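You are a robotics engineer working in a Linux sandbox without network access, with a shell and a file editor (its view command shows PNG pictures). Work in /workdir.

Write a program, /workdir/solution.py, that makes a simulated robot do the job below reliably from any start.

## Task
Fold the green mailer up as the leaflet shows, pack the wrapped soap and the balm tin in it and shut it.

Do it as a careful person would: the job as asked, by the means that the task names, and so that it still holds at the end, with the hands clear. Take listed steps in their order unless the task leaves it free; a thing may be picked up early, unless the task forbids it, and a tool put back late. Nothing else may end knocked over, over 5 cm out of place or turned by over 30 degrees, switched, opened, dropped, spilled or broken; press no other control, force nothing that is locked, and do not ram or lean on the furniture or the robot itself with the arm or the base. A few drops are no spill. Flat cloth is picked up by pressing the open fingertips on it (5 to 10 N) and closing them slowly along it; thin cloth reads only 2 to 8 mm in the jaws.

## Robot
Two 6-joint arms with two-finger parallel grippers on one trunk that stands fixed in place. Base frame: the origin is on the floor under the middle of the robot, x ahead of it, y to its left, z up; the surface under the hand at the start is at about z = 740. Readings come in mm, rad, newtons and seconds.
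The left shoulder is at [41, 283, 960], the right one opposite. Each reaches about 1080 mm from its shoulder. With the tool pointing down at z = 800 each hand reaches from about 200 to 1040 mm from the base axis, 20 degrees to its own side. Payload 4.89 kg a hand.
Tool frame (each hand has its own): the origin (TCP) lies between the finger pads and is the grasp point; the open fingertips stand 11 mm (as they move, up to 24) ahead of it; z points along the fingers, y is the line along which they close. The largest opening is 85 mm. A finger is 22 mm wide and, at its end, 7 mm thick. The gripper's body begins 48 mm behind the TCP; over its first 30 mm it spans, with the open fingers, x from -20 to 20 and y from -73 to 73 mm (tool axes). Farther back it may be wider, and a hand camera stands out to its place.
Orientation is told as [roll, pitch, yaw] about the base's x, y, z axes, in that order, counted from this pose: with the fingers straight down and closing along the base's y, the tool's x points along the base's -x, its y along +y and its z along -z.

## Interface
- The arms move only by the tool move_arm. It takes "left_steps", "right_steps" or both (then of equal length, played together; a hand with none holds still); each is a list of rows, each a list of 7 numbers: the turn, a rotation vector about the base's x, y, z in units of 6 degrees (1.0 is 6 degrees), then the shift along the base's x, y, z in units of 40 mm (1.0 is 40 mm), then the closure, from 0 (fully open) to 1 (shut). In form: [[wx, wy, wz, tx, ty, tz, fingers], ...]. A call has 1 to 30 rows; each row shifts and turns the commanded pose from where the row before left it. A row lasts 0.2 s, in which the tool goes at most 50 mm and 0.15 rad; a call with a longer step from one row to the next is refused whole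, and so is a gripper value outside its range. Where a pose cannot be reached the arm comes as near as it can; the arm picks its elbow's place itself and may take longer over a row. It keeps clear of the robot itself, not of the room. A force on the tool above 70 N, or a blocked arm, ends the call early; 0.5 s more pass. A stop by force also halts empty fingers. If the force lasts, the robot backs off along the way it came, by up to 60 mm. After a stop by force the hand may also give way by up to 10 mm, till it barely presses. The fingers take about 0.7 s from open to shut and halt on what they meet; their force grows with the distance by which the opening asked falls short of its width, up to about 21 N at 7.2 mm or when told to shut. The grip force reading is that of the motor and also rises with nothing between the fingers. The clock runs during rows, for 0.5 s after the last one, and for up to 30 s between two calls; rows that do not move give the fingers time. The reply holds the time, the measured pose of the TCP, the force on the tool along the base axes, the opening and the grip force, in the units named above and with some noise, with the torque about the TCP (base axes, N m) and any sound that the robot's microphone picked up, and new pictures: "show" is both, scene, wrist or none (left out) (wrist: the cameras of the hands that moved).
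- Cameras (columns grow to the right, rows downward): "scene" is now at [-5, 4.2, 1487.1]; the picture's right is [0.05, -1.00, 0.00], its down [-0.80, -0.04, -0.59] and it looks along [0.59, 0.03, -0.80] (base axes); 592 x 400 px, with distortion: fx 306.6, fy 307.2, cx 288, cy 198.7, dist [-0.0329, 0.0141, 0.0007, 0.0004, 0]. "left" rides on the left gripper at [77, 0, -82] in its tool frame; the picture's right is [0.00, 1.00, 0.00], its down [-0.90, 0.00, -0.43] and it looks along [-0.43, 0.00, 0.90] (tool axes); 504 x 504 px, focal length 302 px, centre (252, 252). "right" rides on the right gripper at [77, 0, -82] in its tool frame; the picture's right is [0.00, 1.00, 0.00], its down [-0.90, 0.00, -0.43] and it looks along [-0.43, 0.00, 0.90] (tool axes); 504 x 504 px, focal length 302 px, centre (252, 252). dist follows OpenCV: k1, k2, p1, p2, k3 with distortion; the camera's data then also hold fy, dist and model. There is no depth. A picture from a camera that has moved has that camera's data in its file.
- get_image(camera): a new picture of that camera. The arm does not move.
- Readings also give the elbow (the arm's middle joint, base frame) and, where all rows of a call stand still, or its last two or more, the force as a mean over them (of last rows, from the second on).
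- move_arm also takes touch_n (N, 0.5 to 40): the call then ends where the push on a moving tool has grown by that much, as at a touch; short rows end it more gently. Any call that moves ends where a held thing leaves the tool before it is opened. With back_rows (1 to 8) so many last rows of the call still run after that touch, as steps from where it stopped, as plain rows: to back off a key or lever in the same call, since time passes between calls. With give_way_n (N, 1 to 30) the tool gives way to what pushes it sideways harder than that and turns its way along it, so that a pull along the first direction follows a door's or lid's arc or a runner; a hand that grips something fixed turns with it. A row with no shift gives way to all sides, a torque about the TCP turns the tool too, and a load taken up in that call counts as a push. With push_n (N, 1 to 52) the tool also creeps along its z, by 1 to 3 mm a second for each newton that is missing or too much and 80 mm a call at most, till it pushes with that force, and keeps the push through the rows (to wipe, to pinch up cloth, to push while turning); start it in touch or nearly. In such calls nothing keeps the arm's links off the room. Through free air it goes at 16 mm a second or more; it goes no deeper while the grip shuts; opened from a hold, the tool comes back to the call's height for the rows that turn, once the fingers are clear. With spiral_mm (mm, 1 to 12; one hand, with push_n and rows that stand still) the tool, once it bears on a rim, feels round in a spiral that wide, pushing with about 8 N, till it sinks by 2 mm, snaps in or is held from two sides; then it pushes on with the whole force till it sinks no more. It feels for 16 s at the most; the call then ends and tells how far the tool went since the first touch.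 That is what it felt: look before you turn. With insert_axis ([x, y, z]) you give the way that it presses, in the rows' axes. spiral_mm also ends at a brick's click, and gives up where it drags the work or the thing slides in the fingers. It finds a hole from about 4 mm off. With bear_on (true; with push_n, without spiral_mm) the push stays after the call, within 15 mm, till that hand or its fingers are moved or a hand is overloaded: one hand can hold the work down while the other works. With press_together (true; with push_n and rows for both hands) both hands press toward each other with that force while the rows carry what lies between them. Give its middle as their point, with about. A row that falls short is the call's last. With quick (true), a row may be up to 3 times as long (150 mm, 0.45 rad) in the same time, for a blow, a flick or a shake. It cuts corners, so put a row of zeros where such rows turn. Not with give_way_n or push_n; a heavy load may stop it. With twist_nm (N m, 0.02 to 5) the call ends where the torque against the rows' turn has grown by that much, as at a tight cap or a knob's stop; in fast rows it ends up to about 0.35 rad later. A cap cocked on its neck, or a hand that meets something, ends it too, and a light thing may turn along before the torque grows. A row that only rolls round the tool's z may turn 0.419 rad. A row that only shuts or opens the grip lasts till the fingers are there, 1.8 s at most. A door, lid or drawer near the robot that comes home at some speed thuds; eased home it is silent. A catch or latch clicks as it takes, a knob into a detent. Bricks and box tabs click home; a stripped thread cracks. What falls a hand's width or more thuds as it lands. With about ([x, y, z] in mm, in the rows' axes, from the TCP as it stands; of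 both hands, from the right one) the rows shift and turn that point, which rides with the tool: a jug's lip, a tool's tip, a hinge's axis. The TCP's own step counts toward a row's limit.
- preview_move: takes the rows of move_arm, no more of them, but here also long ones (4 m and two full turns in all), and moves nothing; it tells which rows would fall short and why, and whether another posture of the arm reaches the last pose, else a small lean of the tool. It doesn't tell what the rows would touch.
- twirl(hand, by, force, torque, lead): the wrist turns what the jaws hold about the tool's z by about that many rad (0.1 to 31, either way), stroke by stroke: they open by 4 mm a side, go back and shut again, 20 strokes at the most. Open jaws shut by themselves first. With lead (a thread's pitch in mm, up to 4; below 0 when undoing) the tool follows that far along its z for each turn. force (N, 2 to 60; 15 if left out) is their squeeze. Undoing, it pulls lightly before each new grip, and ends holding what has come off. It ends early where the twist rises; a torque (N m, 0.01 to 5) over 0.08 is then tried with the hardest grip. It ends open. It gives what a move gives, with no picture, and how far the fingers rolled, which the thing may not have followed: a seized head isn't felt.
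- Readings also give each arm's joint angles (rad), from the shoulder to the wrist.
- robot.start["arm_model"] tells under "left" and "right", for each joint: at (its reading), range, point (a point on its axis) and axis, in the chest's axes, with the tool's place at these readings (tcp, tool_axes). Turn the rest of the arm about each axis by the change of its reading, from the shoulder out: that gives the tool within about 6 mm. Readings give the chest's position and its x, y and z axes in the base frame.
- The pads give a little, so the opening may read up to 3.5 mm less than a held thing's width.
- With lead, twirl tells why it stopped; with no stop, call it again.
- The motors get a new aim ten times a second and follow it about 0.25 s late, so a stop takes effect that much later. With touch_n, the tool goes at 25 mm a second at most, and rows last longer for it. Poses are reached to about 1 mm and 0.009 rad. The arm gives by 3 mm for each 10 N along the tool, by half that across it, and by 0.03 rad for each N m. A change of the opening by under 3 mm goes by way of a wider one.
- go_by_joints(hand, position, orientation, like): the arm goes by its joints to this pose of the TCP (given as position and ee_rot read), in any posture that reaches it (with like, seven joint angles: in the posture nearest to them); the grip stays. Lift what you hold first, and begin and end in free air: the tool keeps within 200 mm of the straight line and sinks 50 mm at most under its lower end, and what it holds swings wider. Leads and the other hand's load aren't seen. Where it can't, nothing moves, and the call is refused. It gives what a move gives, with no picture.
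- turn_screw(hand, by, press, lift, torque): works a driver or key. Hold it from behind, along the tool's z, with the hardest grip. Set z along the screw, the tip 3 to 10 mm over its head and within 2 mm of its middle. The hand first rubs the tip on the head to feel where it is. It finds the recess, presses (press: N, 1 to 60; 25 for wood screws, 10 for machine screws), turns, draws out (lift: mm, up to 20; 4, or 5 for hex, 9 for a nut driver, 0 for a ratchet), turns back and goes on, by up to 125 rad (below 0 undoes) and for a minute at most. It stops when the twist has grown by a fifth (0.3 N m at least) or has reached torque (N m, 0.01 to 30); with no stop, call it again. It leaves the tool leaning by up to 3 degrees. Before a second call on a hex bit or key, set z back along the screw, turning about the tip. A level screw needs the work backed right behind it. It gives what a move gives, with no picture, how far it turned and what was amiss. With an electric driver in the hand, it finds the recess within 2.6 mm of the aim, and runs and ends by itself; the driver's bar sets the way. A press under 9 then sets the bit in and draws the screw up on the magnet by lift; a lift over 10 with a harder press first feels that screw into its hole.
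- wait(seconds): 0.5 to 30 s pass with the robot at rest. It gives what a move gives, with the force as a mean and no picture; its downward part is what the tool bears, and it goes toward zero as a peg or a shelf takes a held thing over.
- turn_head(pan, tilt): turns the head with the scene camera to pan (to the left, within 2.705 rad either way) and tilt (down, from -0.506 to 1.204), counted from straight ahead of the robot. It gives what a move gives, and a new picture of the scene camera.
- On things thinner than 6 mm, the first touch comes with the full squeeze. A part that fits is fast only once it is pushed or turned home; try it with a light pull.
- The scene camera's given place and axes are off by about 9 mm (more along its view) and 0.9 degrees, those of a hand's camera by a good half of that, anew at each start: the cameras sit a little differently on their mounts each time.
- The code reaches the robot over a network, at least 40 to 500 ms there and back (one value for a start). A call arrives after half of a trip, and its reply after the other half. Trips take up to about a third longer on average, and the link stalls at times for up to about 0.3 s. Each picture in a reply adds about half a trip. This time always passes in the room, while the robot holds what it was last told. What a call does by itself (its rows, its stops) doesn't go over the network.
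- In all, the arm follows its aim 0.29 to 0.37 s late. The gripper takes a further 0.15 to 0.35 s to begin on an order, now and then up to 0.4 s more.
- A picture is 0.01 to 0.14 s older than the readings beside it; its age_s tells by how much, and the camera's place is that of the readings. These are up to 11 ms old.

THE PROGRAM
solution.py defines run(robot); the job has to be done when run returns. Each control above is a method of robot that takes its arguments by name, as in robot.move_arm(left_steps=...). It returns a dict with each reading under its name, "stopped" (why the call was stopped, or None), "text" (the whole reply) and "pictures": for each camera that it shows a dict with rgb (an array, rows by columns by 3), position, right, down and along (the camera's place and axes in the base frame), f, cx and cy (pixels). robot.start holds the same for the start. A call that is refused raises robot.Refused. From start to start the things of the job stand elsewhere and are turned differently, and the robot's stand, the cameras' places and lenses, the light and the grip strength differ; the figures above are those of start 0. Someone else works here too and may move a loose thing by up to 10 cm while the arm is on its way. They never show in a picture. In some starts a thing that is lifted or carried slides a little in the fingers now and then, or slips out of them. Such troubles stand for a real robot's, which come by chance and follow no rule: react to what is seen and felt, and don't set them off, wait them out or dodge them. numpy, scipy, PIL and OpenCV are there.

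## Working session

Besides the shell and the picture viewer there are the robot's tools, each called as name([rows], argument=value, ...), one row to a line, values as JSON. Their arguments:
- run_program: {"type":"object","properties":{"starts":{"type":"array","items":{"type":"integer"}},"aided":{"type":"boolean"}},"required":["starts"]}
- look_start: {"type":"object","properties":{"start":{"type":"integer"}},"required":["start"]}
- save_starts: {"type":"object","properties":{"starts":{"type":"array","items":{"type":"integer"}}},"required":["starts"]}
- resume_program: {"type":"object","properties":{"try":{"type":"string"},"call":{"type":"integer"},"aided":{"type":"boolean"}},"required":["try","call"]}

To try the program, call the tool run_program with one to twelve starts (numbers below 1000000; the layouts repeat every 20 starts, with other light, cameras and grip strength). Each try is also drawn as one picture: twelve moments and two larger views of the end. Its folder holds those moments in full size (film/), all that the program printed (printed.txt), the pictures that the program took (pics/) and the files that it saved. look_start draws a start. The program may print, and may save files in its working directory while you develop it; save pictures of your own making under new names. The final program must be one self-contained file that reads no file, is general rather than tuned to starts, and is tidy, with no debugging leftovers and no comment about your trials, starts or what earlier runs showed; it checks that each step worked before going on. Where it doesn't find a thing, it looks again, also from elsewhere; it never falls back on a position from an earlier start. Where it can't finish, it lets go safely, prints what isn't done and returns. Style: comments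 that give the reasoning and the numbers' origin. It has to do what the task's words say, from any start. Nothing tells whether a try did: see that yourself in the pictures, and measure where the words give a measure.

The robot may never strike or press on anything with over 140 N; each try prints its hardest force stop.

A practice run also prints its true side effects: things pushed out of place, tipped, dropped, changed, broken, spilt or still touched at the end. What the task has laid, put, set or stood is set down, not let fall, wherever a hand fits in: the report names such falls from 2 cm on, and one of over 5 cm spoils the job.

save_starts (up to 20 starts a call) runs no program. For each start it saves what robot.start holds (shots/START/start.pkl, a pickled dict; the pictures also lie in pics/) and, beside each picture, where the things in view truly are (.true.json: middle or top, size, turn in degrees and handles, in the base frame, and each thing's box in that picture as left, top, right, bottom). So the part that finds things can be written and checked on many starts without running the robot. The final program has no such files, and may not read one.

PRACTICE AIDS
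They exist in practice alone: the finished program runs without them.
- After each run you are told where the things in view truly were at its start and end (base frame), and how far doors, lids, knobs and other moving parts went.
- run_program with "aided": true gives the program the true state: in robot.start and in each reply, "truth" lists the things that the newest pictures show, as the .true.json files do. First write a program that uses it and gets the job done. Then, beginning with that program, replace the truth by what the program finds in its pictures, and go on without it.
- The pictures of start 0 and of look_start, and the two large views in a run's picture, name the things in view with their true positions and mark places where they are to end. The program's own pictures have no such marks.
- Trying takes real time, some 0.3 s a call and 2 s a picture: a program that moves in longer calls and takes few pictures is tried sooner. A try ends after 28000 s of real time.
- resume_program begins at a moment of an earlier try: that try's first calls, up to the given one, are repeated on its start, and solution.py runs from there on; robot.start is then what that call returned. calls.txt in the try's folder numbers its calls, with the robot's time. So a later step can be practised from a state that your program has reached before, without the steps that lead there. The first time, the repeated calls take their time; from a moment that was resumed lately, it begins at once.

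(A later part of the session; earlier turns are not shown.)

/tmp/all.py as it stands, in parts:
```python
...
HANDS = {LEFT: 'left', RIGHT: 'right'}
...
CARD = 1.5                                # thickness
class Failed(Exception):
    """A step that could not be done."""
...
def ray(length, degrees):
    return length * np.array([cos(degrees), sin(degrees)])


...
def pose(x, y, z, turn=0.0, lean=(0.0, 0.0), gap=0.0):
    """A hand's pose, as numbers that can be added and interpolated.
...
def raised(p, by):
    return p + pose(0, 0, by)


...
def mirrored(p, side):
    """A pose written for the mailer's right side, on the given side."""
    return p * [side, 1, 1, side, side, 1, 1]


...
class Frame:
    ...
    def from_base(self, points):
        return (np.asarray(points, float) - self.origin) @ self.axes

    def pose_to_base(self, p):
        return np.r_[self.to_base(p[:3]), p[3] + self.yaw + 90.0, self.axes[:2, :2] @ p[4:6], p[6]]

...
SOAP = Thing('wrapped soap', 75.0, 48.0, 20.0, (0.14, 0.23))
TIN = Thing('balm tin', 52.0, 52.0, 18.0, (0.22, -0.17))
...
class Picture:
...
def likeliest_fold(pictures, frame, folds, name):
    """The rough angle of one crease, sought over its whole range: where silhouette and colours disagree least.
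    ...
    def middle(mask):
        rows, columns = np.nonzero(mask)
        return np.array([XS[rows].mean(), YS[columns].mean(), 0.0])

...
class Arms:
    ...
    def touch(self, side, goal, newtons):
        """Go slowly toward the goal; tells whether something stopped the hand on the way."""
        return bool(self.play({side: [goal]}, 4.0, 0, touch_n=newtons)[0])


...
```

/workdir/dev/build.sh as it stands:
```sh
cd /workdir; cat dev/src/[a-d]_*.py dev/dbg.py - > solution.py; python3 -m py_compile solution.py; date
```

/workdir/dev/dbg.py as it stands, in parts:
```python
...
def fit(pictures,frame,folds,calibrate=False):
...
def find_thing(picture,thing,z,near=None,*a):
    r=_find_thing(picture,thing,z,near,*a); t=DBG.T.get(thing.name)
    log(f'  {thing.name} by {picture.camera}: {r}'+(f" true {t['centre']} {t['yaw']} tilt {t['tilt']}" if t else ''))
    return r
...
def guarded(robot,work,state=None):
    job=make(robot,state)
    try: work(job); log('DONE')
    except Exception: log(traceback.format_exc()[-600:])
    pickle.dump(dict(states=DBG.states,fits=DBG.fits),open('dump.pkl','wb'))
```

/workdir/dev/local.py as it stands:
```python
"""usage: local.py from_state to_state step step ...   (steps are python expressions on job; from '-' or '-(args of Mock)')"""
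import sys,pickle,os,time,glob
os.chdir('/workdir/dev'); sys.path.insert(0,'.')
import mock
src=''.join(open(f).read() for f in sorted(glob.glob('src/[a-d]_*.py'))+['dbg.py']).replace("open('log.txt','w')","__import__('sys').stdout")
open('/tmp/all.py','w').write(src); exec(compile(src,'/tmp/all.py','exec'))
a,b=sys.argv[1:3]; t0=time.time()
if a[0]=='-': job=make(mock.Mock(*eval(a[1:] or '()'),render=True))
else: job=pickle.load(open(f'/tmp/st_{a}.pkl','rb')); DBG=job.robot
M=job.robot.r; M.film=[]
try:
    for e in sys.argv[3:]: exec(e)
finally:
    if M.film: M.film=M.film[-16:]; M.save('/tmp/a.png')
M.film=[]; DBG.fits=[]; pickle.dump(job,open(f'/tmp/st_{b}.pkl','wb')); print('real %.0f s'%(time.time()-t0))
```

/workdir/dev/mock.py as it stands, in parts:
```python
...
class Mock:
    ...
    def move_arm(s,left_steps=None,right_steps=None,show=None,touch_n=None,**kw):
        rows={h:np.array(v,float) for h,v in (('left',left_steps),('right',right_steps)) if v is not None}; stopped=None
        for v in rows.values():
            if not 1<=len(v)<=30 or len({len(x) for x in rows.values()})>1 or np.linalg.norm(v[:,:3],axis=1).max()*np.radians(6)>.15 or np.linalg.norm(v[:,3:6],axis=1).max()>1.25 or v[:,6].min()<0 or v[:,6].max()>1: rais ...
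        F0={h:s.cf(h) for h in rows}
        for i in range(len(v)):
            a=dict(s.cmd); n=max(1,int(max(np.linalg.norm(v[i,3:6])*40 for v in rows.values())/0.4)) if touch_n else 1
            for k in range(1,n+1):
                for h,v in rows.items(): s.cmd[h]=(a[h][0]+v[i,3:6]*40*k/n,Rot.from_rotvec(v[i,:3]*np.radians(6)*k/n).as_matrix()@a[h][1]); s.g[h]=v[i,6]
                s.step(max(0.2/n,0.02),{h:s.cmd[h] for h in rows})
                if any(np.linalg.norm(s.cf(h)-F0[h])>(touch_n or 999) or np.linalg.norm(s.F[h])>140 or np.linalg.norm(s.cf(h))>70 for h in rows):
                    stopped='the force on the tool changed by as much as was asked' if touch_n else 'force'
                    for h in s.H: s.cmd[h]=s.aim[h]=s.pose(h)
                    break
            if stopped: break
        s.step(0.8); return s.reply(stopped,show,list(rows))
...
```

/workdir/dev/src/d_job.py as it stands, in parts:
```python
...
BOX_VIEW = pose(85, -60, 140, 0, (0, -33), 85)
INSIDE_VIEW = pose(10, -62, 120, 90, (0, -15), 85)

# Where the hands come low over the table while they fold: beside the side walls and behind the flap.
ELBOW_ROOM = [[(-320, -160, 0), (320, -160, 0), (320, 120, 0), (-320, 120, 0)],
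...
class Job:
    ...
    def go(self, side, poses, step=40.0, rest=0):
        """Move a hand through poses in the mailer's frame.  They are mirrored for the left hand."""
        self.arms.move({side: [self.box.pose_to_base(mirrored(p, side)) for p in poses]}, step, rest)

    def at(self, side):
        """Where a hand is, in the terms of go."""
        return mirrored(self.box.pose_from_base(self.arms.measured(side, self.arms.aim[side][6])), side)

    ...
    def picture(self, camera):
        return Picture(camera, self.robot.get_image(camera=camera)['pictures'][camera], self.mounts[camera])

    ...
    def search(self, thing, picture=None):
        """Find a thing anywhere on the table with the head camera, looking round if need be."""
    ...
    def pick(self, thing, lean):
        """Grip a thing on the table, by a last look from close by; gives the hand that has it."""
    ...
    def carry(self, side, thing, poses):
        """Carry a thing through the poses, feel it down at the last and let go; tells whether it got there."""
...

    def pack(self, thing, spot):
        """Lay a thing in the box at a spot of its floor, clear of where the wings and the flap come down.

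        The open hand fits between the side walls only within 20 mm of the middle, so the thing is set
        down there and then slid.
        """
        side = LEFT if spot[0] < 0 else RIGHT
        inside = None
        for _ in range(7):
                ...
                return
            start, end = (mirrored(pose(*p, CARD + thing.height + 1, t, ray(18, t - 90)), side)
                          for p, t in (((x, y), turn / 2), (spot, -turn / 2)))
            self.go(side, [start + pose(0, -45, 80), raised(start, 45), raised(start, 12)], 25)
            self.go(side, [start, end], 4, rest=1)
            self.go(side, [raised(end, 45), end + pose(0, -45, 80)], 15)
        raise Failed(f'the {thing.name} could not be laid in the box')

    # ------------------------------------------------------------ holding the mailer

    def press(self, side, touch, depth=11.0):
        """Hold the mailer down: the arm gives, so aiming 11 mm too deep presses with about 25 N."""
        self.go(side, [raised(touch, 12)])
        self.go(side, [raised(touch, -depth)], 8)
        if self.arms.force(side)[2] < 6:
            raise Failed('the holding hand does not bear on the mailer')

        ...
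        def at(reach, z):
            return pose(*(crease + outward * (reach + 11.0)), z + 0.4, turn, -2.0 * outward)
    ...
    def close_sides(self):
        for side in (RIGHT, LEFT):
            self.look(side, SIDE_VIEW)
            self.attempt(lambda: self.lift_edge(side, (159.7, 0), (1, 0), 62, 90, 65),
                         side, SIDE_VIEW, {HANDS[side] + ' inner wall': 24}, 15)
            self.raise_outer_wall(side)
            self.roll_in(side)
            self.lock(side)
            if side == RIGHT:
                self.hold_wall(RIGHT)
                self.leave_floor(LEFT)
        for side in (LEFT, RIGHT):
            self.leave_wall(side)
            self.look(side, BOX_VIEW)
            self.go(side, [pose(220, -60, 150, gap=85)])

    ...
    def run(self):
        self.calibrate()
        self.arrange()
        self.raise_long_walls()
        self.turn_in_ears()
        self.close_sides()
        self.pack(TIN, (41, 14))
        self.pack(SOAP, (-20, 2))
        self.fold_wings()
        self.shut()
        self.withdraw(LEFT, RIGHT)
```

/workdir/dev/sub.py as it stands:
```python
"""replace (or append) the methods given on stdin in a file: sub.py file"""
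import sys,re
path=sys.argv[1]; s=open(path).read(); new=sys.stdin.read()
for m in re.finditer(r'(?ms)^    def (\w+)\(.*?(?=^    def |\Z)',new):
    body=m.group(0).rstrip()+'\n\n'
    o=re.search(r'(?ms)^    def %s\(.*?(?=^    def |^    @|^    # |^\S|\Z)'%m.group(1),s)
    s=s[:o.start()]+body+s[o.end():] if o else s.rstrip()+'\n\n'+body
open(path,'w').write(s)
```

```bash
cd /workdir; sed -i 's/ or np.linalg.norm(s.F\[h\])>140 or np.linalg.norm(s.cf(h))>70/ or min(np.linalg.norm(s.F[h]),np.linalg.norm(s.cf(h)))>70/' dev/mock.py
(python3 dev/local.py "-((616,-50,74),(428,369,40),(525,-326),350)" z "job.calibrate()" "job.arrange()" > /tmp/m1.txt 2>&1 &)
python3 dev/local.py a c "M.put(B=91,L=0,T=46,F=87); job.folds['back']=91; job.folds['flap']=46" "job.turn_in_ears()" "job.close_sides()" > /tmp/m2.txt 2>&1; grep -E "FIT|!|Fail|Error|real" /tmp/m2.txt | cut -c1-200 | tail -40; grep -E "FIT|rub.*box|!|Fail|Error|real" /tmp/m1.txt | cut -c1-150 | tail -32
```

```text
  FIT0 n=317 moved[-0.9,-0.1;0.3] err[0.2,0.6,0.2] F=85 T=50(46) lbe=-1 rbe=-20(-0) B=86 lfe=-15 rfe=-13 0.3s
  FIT1 n=305 moved[3.8,6.2;-4.8] err[-0.0,0.6,0.2] F=85 T=48 lbe=14(94) rbe=-20(-0) B=86 lfe=90(104) rfe=-14 0.3s
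  FIT2 n=351 moved[-0.5,-0.1;-0.0] err[0.3,0.6,0.2] F=85 T=47 lbe=90(97) rbe=-20(-0) B=86 lfe=90(104) rfe=-13 0.3s
  FIT3 n=301 moved[0.5,1.1;-0.1] err[-0.1,-0.4,0.1] F=86 T=47 lbe=91(97) rbe=-1 B=86 lfe=90(104) rfe=-15 0.3s
  FIT4 n=324 moved[0.1,0.2;-0.0] err[-0.2,-0.5,0.2] F=86 T=47 lbe=91(97) rbe=92 B=86 lfe=90(104) rfe=90(95) 0.2s
  FIT5 n=312 moved[-0.1,0.1;0.1] err[-0.1,-0.5,0.2] F=86 T=50(46) lbe=90(97) rbe=93 B=86 lfe=90(104) rfe=91(95) 0.2s
  FIT6 n=314 moved[0.3,-0.0;0.0] err[-0.6,-0.4,0.1] F=86 T=53(46) lbe=90(97) rbe=94 B=86 lfe=90(104) rfe=91(95) ri=29 0.2s
  !! heard: click, click
  FIT7 n=358 moved[-0.1,1.2;-0.2] err[0.2,0.4,0.1] F=85 T=50(47) lbe=90(97) rbe=93(90) B=91 lfe=91(104) rfe=91 ri=89 ro=87(90) rt=82(91) 0.5s
  FIT8 n=358 moved[-0.2,0.2;-0.0] err[0.5,0.4,0.1] F=85 T=49 lbe=91(97) rbe=93 B=91 lfe=91(104) rfe=91 ri=88 ro=87 rt=78(90) li=28 0.4s
  !! heard: click, click
  FIT9 n=266 moved[-0.4,1.9;-0.5] err[1.0,0.3,0.7] F=84 T=49 lbe=91 rbe=93 B=91 lfe=89 rfe=91 ri=88 ro=88 rt=74(90) li=92 lo=90 lt=93 0.3s
  FIT10 n=367 moved[1.6,0.3;0.4] err[-0.9,-0.1,0.3] F=84(87) T=50(47) lbe=84(92) rbe=93 B=91 lfe=86(92) rfe=91 ri=88 ro=90 rt=75(90) li=92 lo=88 lt=94(90) 0.3s
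real 55 s
  FIT0 n=197 moved[-1.6,1.3;-1.1] err[-7.7,-0.6,0.1]  0.1s
  FIT1 n=1094 moved[-7.9,-0.6;-0.1] err[0.2,-0.0,0.2]  table 739.5 scene[1.2,-2.5,3.2,-0.2,0.4,-0.0] left[2.1,-3.0,2.5,-0.3,0.3,-0.0] right[2.1,-3.0,2
  FIT2 n=196 moved[-1.7,1.0;-1.2] err[0.2,-0.1,0.2]  0.1s
  FIT3 n=196 moved[-1.7,1.0;-1.2] err[0.2,-0.1,0.2]  0.1s
#37 t70 rub: Rf[5,0,18] box[-122,-25,0,0,0]   | r_pad-base:3 r_pad-B:31 
#38 t71 rub:  box[-122,-25,0,0,0]   |  
  FIT4 n=189 moved[-1.3,0.9;-1.3] err[0.2,-0.7,0.2]  0.1s
#44 t83 rub: Lf[-3,9,17] Rf[3,-9,17] box[-42,26,0,-50,0]   | r_pad-base:3 r_pad-F:1 l_pad-L:18 l_pad-rw:1 l_pad-B:3 l_pad-rbe:26 r_pad-lo:5 
#45 t84 rub:  box[-42,26,0,-50,0]   |  
  FIT5 n=210 moved[-1.5,0.7;-0.7] err[0.6,-0.4,0.3]  0.1s
#51 t97 rub: Lf[-10,3,18] Rf[10,-3,16] box[-30,11,0,-34,0]   | r_pad-base:21 l_pad-L:25 
#52 t98 rub:  box[-30,11,0,-34,0]   |  
  FIT6 n=196 moved[-0.4,0.0;1.1] err[0.8,-0.1,0.2]  0.1s
#58 t111 rub: Lf[-10,-2,16] Rf[10,2,17] box[-42,8,0,-32,0]   | r_pad-base:31 l_pad-B:1 l_pad-lbe:2 r_pad-ro:2 l_pad-lw:33 l_pad-L:28 
#59 t112 rub:  box[-42,8,0,-33,0]   |  
  FIT7 n=186 moved[0.4,-0.6;1.3] err[0.8,0.0,0.2]  0.1s
#65 t125 rub: Lf[-5,-7,17] Rf[5,7,16] box[-30,12,0,-35,0]   | l_pad-lbe:17 r_pad-ro:14 r_pad-base:21 l_pad-B:18 l_pad-lw:6 l_pad-L:4 
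#66 t126 rub:  box[-30,12,0,-35,0]   |  
  FIT8 n=207 moved[-1.8,-1.0;-1.4] err[0.6,0.5,0.3]  0.1s
#72 t137 rub: Rf[1,-5,17] box[-24,31,0,0,0]   | r_pad-base:35 r_pad-B:26 
#73 t138 rub:  box[-24,32,0,0,0]   |  
  FIT9 n=208 moved[-1.6,-1.1;-1.4] err[0.3,0.6,0.2]  0.1s
#79 t150 rub: Lf[2,-6,16] Rf[-2,6,16] box[-11,2,0,-12,0]   | l_pad-lbe:5 r_pad-rbe:1 l_pad-lo:3 r_pad-ro:11 
#80 t151 rub:  box[-12,2,0,-12,0]   |  
  FIT10 n=210 moved[0.8,-0.9;0.9] err[0.3,0.7,0.3]  0.1s
real 46 s
```

```bash
cd /workdir; python3 dev/sub.py dev/src/d_job.py <<'EOF'
    def look(self, side, view, expected=None):
        """Find the mailer anew from a view, and with it the creases that are expected at new angles."""
        expected = expected or {}
        pictures = []
        for shift in (pose(0, 0, 0), pose(30, -15, 70)):
            self.go(side, [view + shift], rest=2)
            pictures += [self.picture(HANDS[side]), self.picture('scene')]
            box, folds, support = fit(pictures, self.box, {**self.folds, **expected})
            for name in expected:
                angle = likeliest_fold(pictures, box, folds, name)
                if angle != folds[name]:
                    box, folds, support = fit(pictures, box, {**folds, name: angle})
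            if support >= 40:
                self.box = box
                # The other creases hardly show in the silhouette; their fitted angles would only wander.
                self.folds.update({name: folds[name] for name in folds if name in (*expected, 'front', 'back', 'flap')})
                return
        raise Failed('the mailer was not seen where it should be')
EOF
python3 dev/local.py c d "job.pack(TIN,(41,14))" "job.pack(SOAP,(-20,2))" "M.snap('x')" > /tmp/m2.txt 2>&1; grep -vE ':  *\| *$' /tmp/m2.txt | cut -c1-200 | tail -50
```

```text
Traceback (most recent call last):
  File "/workdir/dev/local.py", line 12, in <module>
    for e in sys.argv[3:]: exec(e)
                           ~~~~^^^
  File "<string>", line 1, in <module>
  File "/tmp/all.py", line 803, in pack
    side = self.pick(thing, 20)
  File "/tmp/all.py", line 742, in pick
    place, side = self.places[thing], self.hand_for(thing)
                  ~~~~~~~~~~~^^^^^^^
KeyError: <__main__.Thing object at 0x7fb0c415d810>
```

```bash
cd /workdir; sed -i "s/; DBG=job.robot$/; DBG=job.robot; job.places={(SOAP if 'soap' in t.name else TIN):p for t,p in job.places.items()}/" dev/local.py
python3 dev/local.py c d "job.pack(TIN,(41,14))" "job.pack(SOAP,(-20,2))" "M.snap('x')" > /tmp/m2.txt 2>&1; grep -vE ':  *\| *$' /tmp/m2.txt | cut -c1-200 | tail -50
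```

```text
#192 t396 look:  box[4,-1,0,1,0]   | tin-base:0 
  FIT0 n=373 moved[4.8,-1.0;0.9] err[-1.0,0.3,0.1] F=87 T=50(47) lbe=84(92) rbe=93 B=91 lfe=85(92) rfe=86(91) ri=88 ro=90 rt=76(90) li=92 lo=88 lt=94(90) 0.5s
  balm tin by right: [ 504.8 -158.7    0. ] true [504.6, -159.0, 750.5] -3.9 tilt 0
#196 t401 pack:    | tin-base:0 r_box-T:0 
#197 t404 pack: Rf[-2,0,8] box[19,0,0,0,0]   | tin-base:2 r_pad-tin:4 
#198 t406 pack:  box[19,0,0,0,0]   | tin-base:0 
#199 t409 look:  box[19,0,0,0,0]   | tin-base:0 
  FIT1 n=379 moved[19.4,-0.7;-0.1] err[-0.6,0.4,0.3] F=87 T=50(47) lbe=83(92) rbe=89 B=90 lfe=86(92) rfe=84(91) ri=88 ro=89 rt=76(90) li=92 lo=88 lt=94(90) 0.6s
  balm tin by right: [ 502.4 -179.5    0. ] true [502.7, -179.5, 750.5] -3.8 tilt 0
#203 t415 pack:    | tin-base:0 r_box-T:0 
#204 t417 pack: Rf[-2,0,8] box[17,0,0,0,0]   | tin-base:3 r_pad-tin:4 
#205 t420 pack:  box[17,0,0,0,0]   | tin-base:0 
#206 t423 look:  box[17,0,0,0,0]   | tin-base:0 
  FIT2 n=374 moved[17.8,-0.2;0.1] err[-1.1,0.5,0.2] F=87 T=50(47) lbe=86(92) rbe=93 B=90 lfe=85(92) rfe=85(91) ri=88 ro=90 rt=77(90) li=92 lo=88 lt=93(90) 0.5s
  balm tin by right: [ 501.1 -198.8    0. ] true [501.2, -198.6, 750.5] -3.6 tilt 0
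#210 t428 pack:    | tin-base:0 r_box-T:0 
#211 t431 pack: Rf[-2,0,8] box[16,0,0,0,0]   | tin-base:3 r_pad-tin:4 
#212 t433 pack:  box[16,0,0,0,0]   | tin-base:0 
#213 t437 look:  box[16,0,0,0,0]   | tin-base:0 
  FIT3 n=366 moved[15.6,-0.2;0.2] err[0.2,0.4,0.1] F=87 T=50(47) lbe=85(92) rbe=93 B=90 lfe=84(92) rfe=83(91) ri=88 ro=89 rt=76(90) li=92 lo=89 lt=94(90) 0.3s
  balm tin by right: [ 499.4 -216.3    0. ] true [499.8, -216.2, 750.5] -3.5 tilt 0
#217 t442 pack:    | tin-base:0 
#218 t444 pack: Rf[-2,0,8] box[14,0,0,0,0]   | tin-base:3 r_pad-tin:4 
#219 t447 pack:  box[14,0,0,0,0]   | tin-base:0 
#220 t450 look:  box[14,0,0,0,0]   | tin-base:0 
  FIT4 n=361 moved[14.4,0.1;-0.0] err[0.1,0.3,0.3] F=87 T=51(47) lbe=86(92) rbe=93 B=90 lfe=84(92) rfe=84(91) ri=88 ro=89 rt=76(90) li=92 lo=89 lt=94(90) 0.3s
  balm tin by right: [ 498.7 -231.7    0. ] true [498.9, -231.8, 750.5] -3.4 tilt 0
#224 t455 pack:    | tin-base:0 
#225 t458 pack: Rf[-2,0,8] box[14,0,0,0,0]   | tin-base:3 r_pad-tin:4 
#226 t460 pack:  box[14,0,0,0,0]   | tin-base:0 
#227 t463 look:  box[14,0,0,0,0]   | tin-base:0 
  FIT5 n=357 moved[14.4,-0.0;-0.0] err[-0.2,0.4,0.3] F=87 T=51(47) lbe=86(92) rbe=93 B=91 lfe=84(92) rfe=84(91) ri=88 ro=89 rt=76(90) li=92 lo=89 lt=94(90) 0.3s
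  balm tin by right: [ 497.8 -246.6    0. ] true [498.1, -246.5, 750.5] -3.2 tilt 0
#231 t469 pack:    | tin-base:0 
#232 t471 pack: Rf[-2,0,8] box[13,0,0,0,0]   | tin-base:3 r_pad-tin:4 
#233 t473 pack:  box[13,0,0,0,0]   | tin-base:0 
#234 t477 look:  box[13,0,0,0,0]   | tin-base:0 
  FIT6 n=351 moved[13.6,-0.0;0.1] err[-0.1,0.4,0.2] F=87 T=51(47) lbe=84(92) rbe=93 B=91 lfe=85(92) rfe=83(91) ri=88 ro=89 rt=76(90) li=92 lo=89 lt=94(90) 0.4s
  balm tin by right: [ 496.9 -260.6    0. ] true [497.1, -260.7, 750.5] -3.1 tilt 0
#238 t482 pack:    | tin-base:0 
#239 t484 pack: Rf[-2,0,8] box[13,0,0,0,0]   | tin-base:2 r_pad-tin:5 
#240 t486 pack:  box[13,0,0,0,0]   | tin-base:0 r_box-T:0 
Traceback (most recent call last):
  File "/workdir/dev/local.py", line 12, in <module>
    for e in sys.argv[3:]: exec(e)
                           ~~~~^^^
  File "<string>", line 1, in <module>
  File "/tmp/all.py", line 829, in pack
    raise Failed(f'the {thing.name} could not be laid in the box')
Failed: the balm tin could not be laid in the box
```

```bash
cd /workdir; python3 - <<'EOF'
p='dev/src/d_job.py'; s=open(p).read()
a=s.index('    def pack('); b=s.index('    # ------------------------------------------------------------ holding the mailer')
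new='''    def lay_in(self, side, thing, spot):
        """Set the gripped thing down in the box; the open hand fits only within 20 mm of the middle."""
        x, lean = np.clip(spot[0] * side, -20, 20), (0, -20)
        way = [pose(165, -12, 84, 0, lean), pose(x, -12, 84, 0, lean), pose(x, -8, 60, 0, lean),
               pose(x, spot[1] + 2, CARD + 6.8, 0, lean)]
        way = [self.box.pose_to_base(mirrored(p, side)) for p in way]
        lifted = raised(self.arms.aim[side], 30)
        self.carry(side, thing, [lifted, raised((lifted + way[0]) / 2, 10), *way])
        self.out_of_box(side)

    def out_of_box(self, side):
        """Up and toward the robot, from under the flap."""
        here = self.at(side)
        up = here + pose(0, -0.36, 1) * max(72 - here[2], 0)
        self.go(side, [up, up + pose(0, -30, 35)], 20)

    def seen_inside(self, side, thing):
        """A thing's x, y and turn in the mailer's frame, or None if it is not in the box."""
        for shift in (pose(0, 0, 0), pose(-25, -10, 25)):
            self.look(side, INSIDE_VIEW + shift)
            place = find_thing(self.picture(HANDS[side]), thing, self.table + CARD, self.box.origin, 75.0)
            if place is not None:
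                return np.r_[self.box.from_base((*place[:2], 0))[:2], place[2] - self.box.yaw]
        return None

    def shove(self, side, thing, place, spot):
        """Push a thing over the box's floor with the shut fingers, the hand leaning clear of walls and lid."""
        def finger(point, z):
            x, y = np.clip(point, (-72, -42), (72, 42))
            lean = -np.degrees(np.arctan([(x - np.clip(x, -30, 30)) / 60, (y + 38) / 160]))
            return mirrored(pose(x, y, z, 0, lean), side)
        heading = np.degrees(np.arctan2(*(spot - place[:2])[::-1]))
        half = np.abs(ray(0.5, heading - place[2])) @ (thing.length, thing.width)
        behind = ray((thing.width / 2 if thing.round else half) + 11, heading)
        start = place[:2] - behind - ray(8, heading)
        self.go(side, [finger(start, 110) + pose(0, -55, 0), finger(start, 70) + pose(0, -22, 0), finger(start, 28)], 25)
        if not self.arms.touch(side, self.box.pose_to_base(mirrored(finger(start, 8), side)), 5.0):
            self.go(side, [finger(spot - behind, 8)], 5, rest=1)
            self.go(side, [finger(spot - behind - ray(5, heading), 10)], 5)
        self.out_of_box(side)

    def pack(self, thing, spot, within):
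        """Lay a thing in the box, within so many mm of a spot of its floor."""
        place = None
        for _ in range(7):
            if place is None:
                side = self.pick(thing, 20)                  # leaning, the hand passes under the lid's flap
                self.lay_in(side, thing, spot)
            else:
                self.shove(side, thing, place, spot)
            place = self.seen_inside(side, thing)
            if place is None:
                self.go(side, [BESIDE_BOX])
                self.places[thing] = self.search(thing)
            elif np.linalg.norm(place[:2] - spot) < within:
                self.go(side, [BESIDE_BOX])
                return
        raise Failed(f'the {thing.name} could not be laid in its place in the box')

    def fill(self):
        """Side by side, clear of where wings and flap come down, with room for a finger between them."""
        self.pack(TIN, (44, 22), 6)
        self.pack(SOAP, (-20, 1), 15)

'''
s=s[:a]+new+s[b:]
s=s.replace("""        self.pack(TIN, (41, 14))
        self.pack(SOAP, (-20, 2))
""","        self.fill()\n")
s=s.replace("INSIDE_VIEW = pose(10, -62, 120, 90, (0, -15), 85)\n","INSIDE_VIEW = pose(10, -62, 120, 90, (0, -15), 85)\nBESIDE_BOX = pose(240, -70, 150, gap=85)\n")
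s=s.replace("self.go(side, [pose(220, -60, 150, gap=85)])","self.go(side, [BESIDE_BOX])")
open(p,'w').write(s)
EOF
python3 dev/local.py c d "job.fill()" "M.snap('x')" > /tmp/m2.txt 2>&1; grep -vE ':  *\| *(tin-base:0)? *$' /tmp/m2.txt | cut -c1-150 | tail -50;  python3 dev/local.py d e "job.fold_wings()" "job.shut()" "job.withdraw(LEFT,RIGHT)" > /tmp/m3.txt 2>&1; grep -vE ':  *\| *$' /tmp/m3.txt | sed 's/\(tin\|soap\)-base:. //g' | cut -c1-170 | tail -50
```

```text
  balm tin by right: [ 431. -520.    0.] true [432.0, -520.0, 749.0] 0.0 tilt 0
#177 t366 pick:   AIMr[0,0,0,0,0,0,9]  | r_pad-tin:8 
#178 t368 carry:   AIMr[0,0,0,0,0,0,9]  | r_pad-tin:6 
#179 t369 carry: Rf[0,0,3]  AIMr[0,0,1,0,0,0,9]  | r_pad-tin:6 
  balm tin by right: [ 491. -519.    0.] true [491.0, -519.4, 749.0] 0.0 tilt 0
#186 t381 pick:   AIMr[0,0,0,0,0,0,9]  | r_pad-tin:8 
#187 t386 carry:   AIMr[0,0,0,0,0,0,9]  | r_pad-tin:6 
#188 t388 carry: Rf[0,0,3]  AIMr[0,0,1,0,0,0,9]  | r_pad-tin:6 r_link-ri:1 tin-base:1 
#189 t389 carry:  box[4,0,0,1,0]   | tin-base:0 r_link-ri:0 r_pad-tin:0 
#190 t392 out_of_box:  box[4,0,0,1,0]   | tin-base:0 r_box-T:0 
#191 t395 look:  box[4,0,0,1,0]   | tin-base:0 
  FIT0 n=367 moved[4.7,-0.8;0.7] err[-0.9,0.3,0.2] F=87 T=50(47) lbe=84(92) rbe=93 B=91 lfe=86(92) rfe=85(91) ri=88 ro=90 rt=76(90) li=92 lo=88 lt=94(
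  balm tin by right: [ 512.5 -159.7    0. ] true [512.7, -159.6, 750.5] -4.0 tilt 0
#197 t404 shove:    | tin-base:0 r_fol-tin:0 
  FIT1 n=394 moved[0.8,0.0;-0.0] err[-1.7,0.3,0.2] F=87 T=50(47) lbe=83(92) rbe=93 B=91 lfe=85(92) rfe=87(91) ri=88 ro=90 rt=77(90) li=92 lo=87 lt=94(
  balm tin by right: [ 511.  -183.4    0. ] true [511.1, -183.0, 750.5] -3.8 tilt 0
#204 t416 pack:  box[-2,0,0,0,0]   | tin-base:0 
#205 t419 pick:  box[-2,0,0,0,0]   | tin-base:0 
  wrapped soap by left: [431. 300.  37.] true [431.0, 300.0, 750.0] -143.0 tilt 0
#207 t420 pick:  box[-2,0,0,0,0]   | tin-base:0 
#208 t422 pick:  box[-2,0,0,0,0]   | tin-base:0 
#209 t424 pick:  box[-2,0,0,0,0]  AIMl[0,0,0,0,0,0,9]  | tin-base:0 l_pad-soap:12 
#210 t426 carry:  box[-2,0,0,0,0]  AIMl[0,0,0,0,0,0,9]  | tin-base:0 l_pad-soap:9 
#211 t428 carry: Lf[0,0,4] box[-2,0,0,0,0]  AIMl[0,0,1,0,0,0,9]  | tin-base:0 l_pad-soap:8 
#212 t429 carry:  box[-2,0,0,0,0]   | tin-base:0 
#213 t432 withdraw:  box[-2,0,0,0,0]   | tin-base:0 
#214 t434 pick:  box[-2,0,0,0,0]   | tin-base:0 
  wrapped soap by left: [490.5 300.5   0. ] true [490.0, 300.1, 750.0] 180.0 tilt 0
#216 t436 pick:  box[-2,0,0,0,0]   | tin-base:0 
#217 t438 pick:  box[-2,0,0,0,0]   | tin-base:0 
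#218 t440 pick:  box[-2,0,0,0,0]  AIMl[0,0,0,0,0,0,9]  | tin-base:0 l_pad-soap:16 
#219 t445 carry:  box[-2,0,0,0,0]  AIMl[0,0,0,0,0,0,9]  | tin-base:0 l_pad-soap:9 
#220 t447 carry: Lf[0,0,4] box[-2,0,0,0,0]  AIMl[0,0,1,0,0,0,9]  | tin-base:0 l_pad-soap:8 base-soap:1 
#221 t448 carry:  box[-2,0,0,0,0]   | base-soap:0 tin-base:0 l_link-li:2 l_fol-tin:1 
#222 t450 out_of_box:  box[-2,0,0,0,0]   | base-soap:0 tin-base:0 
#223 t454 look:  box[-2,0,0,0,0]   | base-soap:0 tin-base:0 
  FIT2 n=360 moved[-2.4,-0.1;-0.4] err[0.5,0.4,0.5] F=87 T=50(47) lbe=86(92) rbe=93 B=91 lfe=86(92) rfe=86(91) ri=88 ro=88 rt=75(90) li=91 lo=90 lt=94
  wrapped soap by left: [ 494.1 -119.6   -3. ] true [493.5, -119.7, 751.5] 176.2 tilt 0
#227 t458 pack:    | base-soap:0 tin-base:0 
real 19 s
#228 t461 look:    | base-soap:0 
  FIT0 n=381 moved[0.8,0.7;0.0] err[-0.3,-0.4,0.5] F=83(87) T=50(47) lbe=84(92) rbe=87(91) B=91 lfe=86(92) rfe=86(91) ri=88 ro=89 rt=75(90) li=92 lo=87 lt=93(90) 0.4s
#231 t463 hold_wall:    | base-soap:0 
#232 t465 hold_wall:    | base-soap:0 
#233 t466 hold_wall: Lf[0,2,-0]  AIMl[0,0,0,0,0,0,6]  | base-soap:1 l_pad-lo:18 l_pad-li:19 
#234 t468 hold_wall: Lf[1,2,11]  AIMl[1,0,5,0,0,0,6]  | base-soap:1 l_pad-lo:23 l_pad-li:23 
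#235 t469 look: Lf[1,5,7]   | base-soap:1 l_pad-lo:22 l_pad-li:22 
  FIT1 n=279 moved[2.3,-0.3;-0.4] err[-1.8,-0.4,0.5] F=85 T=50(46) lbe=84(91) rbe=91 B=91 lfe=86(91) rfe=88 ri=88 ro=90 rt=78(90) li=92 lo=87(90) lt=94(91) 0.4s
#238 t473 fold_wing: Lf[1,-3,10] box[-2,-1,0,0,0]   | base-soap:1 l_pad-lo:23 l_pad-li:23 soap-F:1 
#239 t480 fold_wing: Lf[-4,2,1] Rf[2,-1,1] box[-2,0,0,1,0] B=87 L=-5 rw=157  | base-soap:1 l_pad-lo:23 l_pad-li:23 r_pad-rw:2 tin-ri:0 r_fol-rw:1 soap-F:1 
#240 t481 fold_wing: Lf[1,-1,2] box[-2,0,0,1,0]   | base-soap:0 l_pad-lo:9 l_pad-li:18 r_pad-rw:1 
#241 t483 fold_wing: Lf[0,0,10] box[-2,0,0,0,0] B=91 L=0 rw=92  | base-soap:0 r_pad-rw:1 l_pad-lo:21 l_pad-li:20 
#242 t485 look:  box[-2,0,0,0,0]   | base-soap:1 l_pad-lo:22 l_pad-li:21 
  FIT2 n=267 moved[-0.6,0.9;0.4] err[-1.1,-0.5,-0.0] F=84 T=51(47) lbe=84(91) rbe=93 B=91 lfe=86(91) rfe=90 ri=88 ro=90 rt=77(90) li=92 lo=87 lt=94(90) rw=90 0.3s
#245 t487 hold_wall: Lf[0,-2,5]   | base-soap:1 l_pad-lo:25 l_pad-li:18 soap-F:1 
#246 t488 hold_wall: Lf[0,0,3]   | base-soap:1 l_pad-lo:25 l_pad-li:17 soap-F:1 
#247 t490 hold_wall:   AIMr[0,0,0,0,0,0,6]  | base-soap:1 l_pad-lo:21 l_pad-li:12 r_pad-ro:27 r_pad-ri:19 
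#248 t491 hold_wall: Rf[-1,-1,14]  AIMr[0,0,5,0,0,0,6]  | base-soap:0 l_pad-lo:20 l_pad-li:10 r_pad-ro:21 r_pad-ri:22 
#249 t493 leave_wall: Rf[0,1,10]   | base-soap:1 l_pad-lo:23 l_pad-li:8 r_pad-ro:23 r_pad-ri:24 
#250 t494 leave_wall: Rf[0,0,7]   | r_pad-ro:23 r_pad-ri:23 base-soap:0 
#251 t496 look: Rf[0,-2,7]   | base-soap:1 r_pad-ro:24 r_pad-ri:22 tin-F:0 
  FIT3 n=278 moved[-0.8,0.1;-0.7] err[1.0,0.4,0.7] F=83(87) T=50(47) lbe=85(92) rbe=93 B=91 lfe=86(92) rfe=91 ri=87 ro=88 rt=72(91) li=91 lo=90 lt=93(90) rw=89 0.3s
#254 t500 fold_wing:    | base-soap:1 r_pad-ro:24 r_pad-ri:17 
#255 t507 fold_wing: Rf[0,1,2] box[1,2,0,0,0] B=87 L=-6 lw=157  | base-soap:1 r_pad-ro:23 r_pad-ri:20 l_pad-lw:2 l_fol-lw:2 soap-F:0 tin-F:0 
#256 t508 fold_wing:  box[1,2,0,0,0]   | base-soap:0 soap-F:0 l_pad-lw:1 r_pad-ro:22 r_pad-ri:15 
#257 t509 fold_wing:  B=91 L=1 lw=92  | base-soap:0 soap-F:0 l_pad-lw:1 r_pad-ro:24 r_pad-ri:14 
#258 t511 look: Rf[0,0,4]   | base-soap:0 r_pad-ro:23 r_pad-ri:18 tin-F:0 
  FIT4 n=306 moved[0.1,1.4;0.3] err[1.0,0.1,0.5] F=82(87) T=50(47) lbe=87(92) rbe=93 B=91 lfe=88(92) rfe=91 ri=87 ro=88 rt=72(90) li=91 lo=90 lt=93(90) rw=89 lw=95(92) 0.
#261 t516 shut: Rf[0,-3,4]   | base-soap:1 r_pad-ro:24 r_pad-ri:19 tin-F:0 soap-F:1 
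#262 t517 press: Rf[0,-2,2]   | base-soap:0 r_pad-ro:9 r_pad-ri:17 tin-F:0 
#263 t518 press: Lf[0,0,19]   | base-soap:1 r_pad-ro:21 r_pad-ri:18 l_pad-lt:14 
#264 t520 leave_wall: Lf[-1,0,18] lbe=92  | base-soap:0 l_pad-lt:13 r_pad-ro:20 r_pad-ri:10 
#265 t521 leave_wall: Lf[-1,0,18]   | base-soap:0 l_pad-lt:13 
#266 t523 look: Lf[-2,0,18]   | base-soap:0 l_pad-lt:13 
  FIT5 n=311 moved[1.8,1.2;0.5] err[-0.6,-0.2,0.0] F=83(87) T=51(47) lbe=84(92) rbe=93 B=91 lfe=86(92) rfe=90 ri=88 ro=90 rt=77(90) li=92 lo=88 lt=93(90) rw=91 lw=90 0.3s
#269 t528 tuck_lid: Lf[-3,0,18]   | base-soap:0 l_pad-lt:13 
#270 t534 tuck_lid: Lf[-3,0,17] Rf[1,-1,1] L=62 T=112  | base-soap:0 l_pad-lt:13 r_pad-T:1 
#271 t541 tuck_lid: Lf[-3,0,17] Rf[1,1,28] L=83 T=94  | base-soap:15 r_pad-T:2 l_pad-lt:12 r_pad-L:15 soap-T:17 tin-T:3 
#272 t544 tuck_lid: Lf[-4,1,30]   | base-soap:0 l_pad-lt:12 l_pad-lo:22 
#273 t547 look: Lf[-2,0,15] L=82 T=95  | base-soap:0 l_pad-lo:12 
  FIT6 n=344 moved[2.3,0.2;0.0] err[-1.2,-0.1,0.2] F=83(87) T=84(95) lbe=84(92) rbe=92 B=90 lfe=85(92) rfe=90 ri=88 ro=90 rt=76(90) li=92 lo=87(91) lt=94(90) rw=90 lw=95(
#276 t550 shut:    | base-soap:0 l_pad-lo:11 
#277 t554 withdraw:    | base-soap:0 
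real 58 s
```

```bash
cd /workdir; sh dev/build.sh <<'EOF'
FIX=True
def run(robot): guarded(robot, lambda job: job.run())
EOF
```

```text
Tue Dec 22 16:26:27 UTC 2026
```

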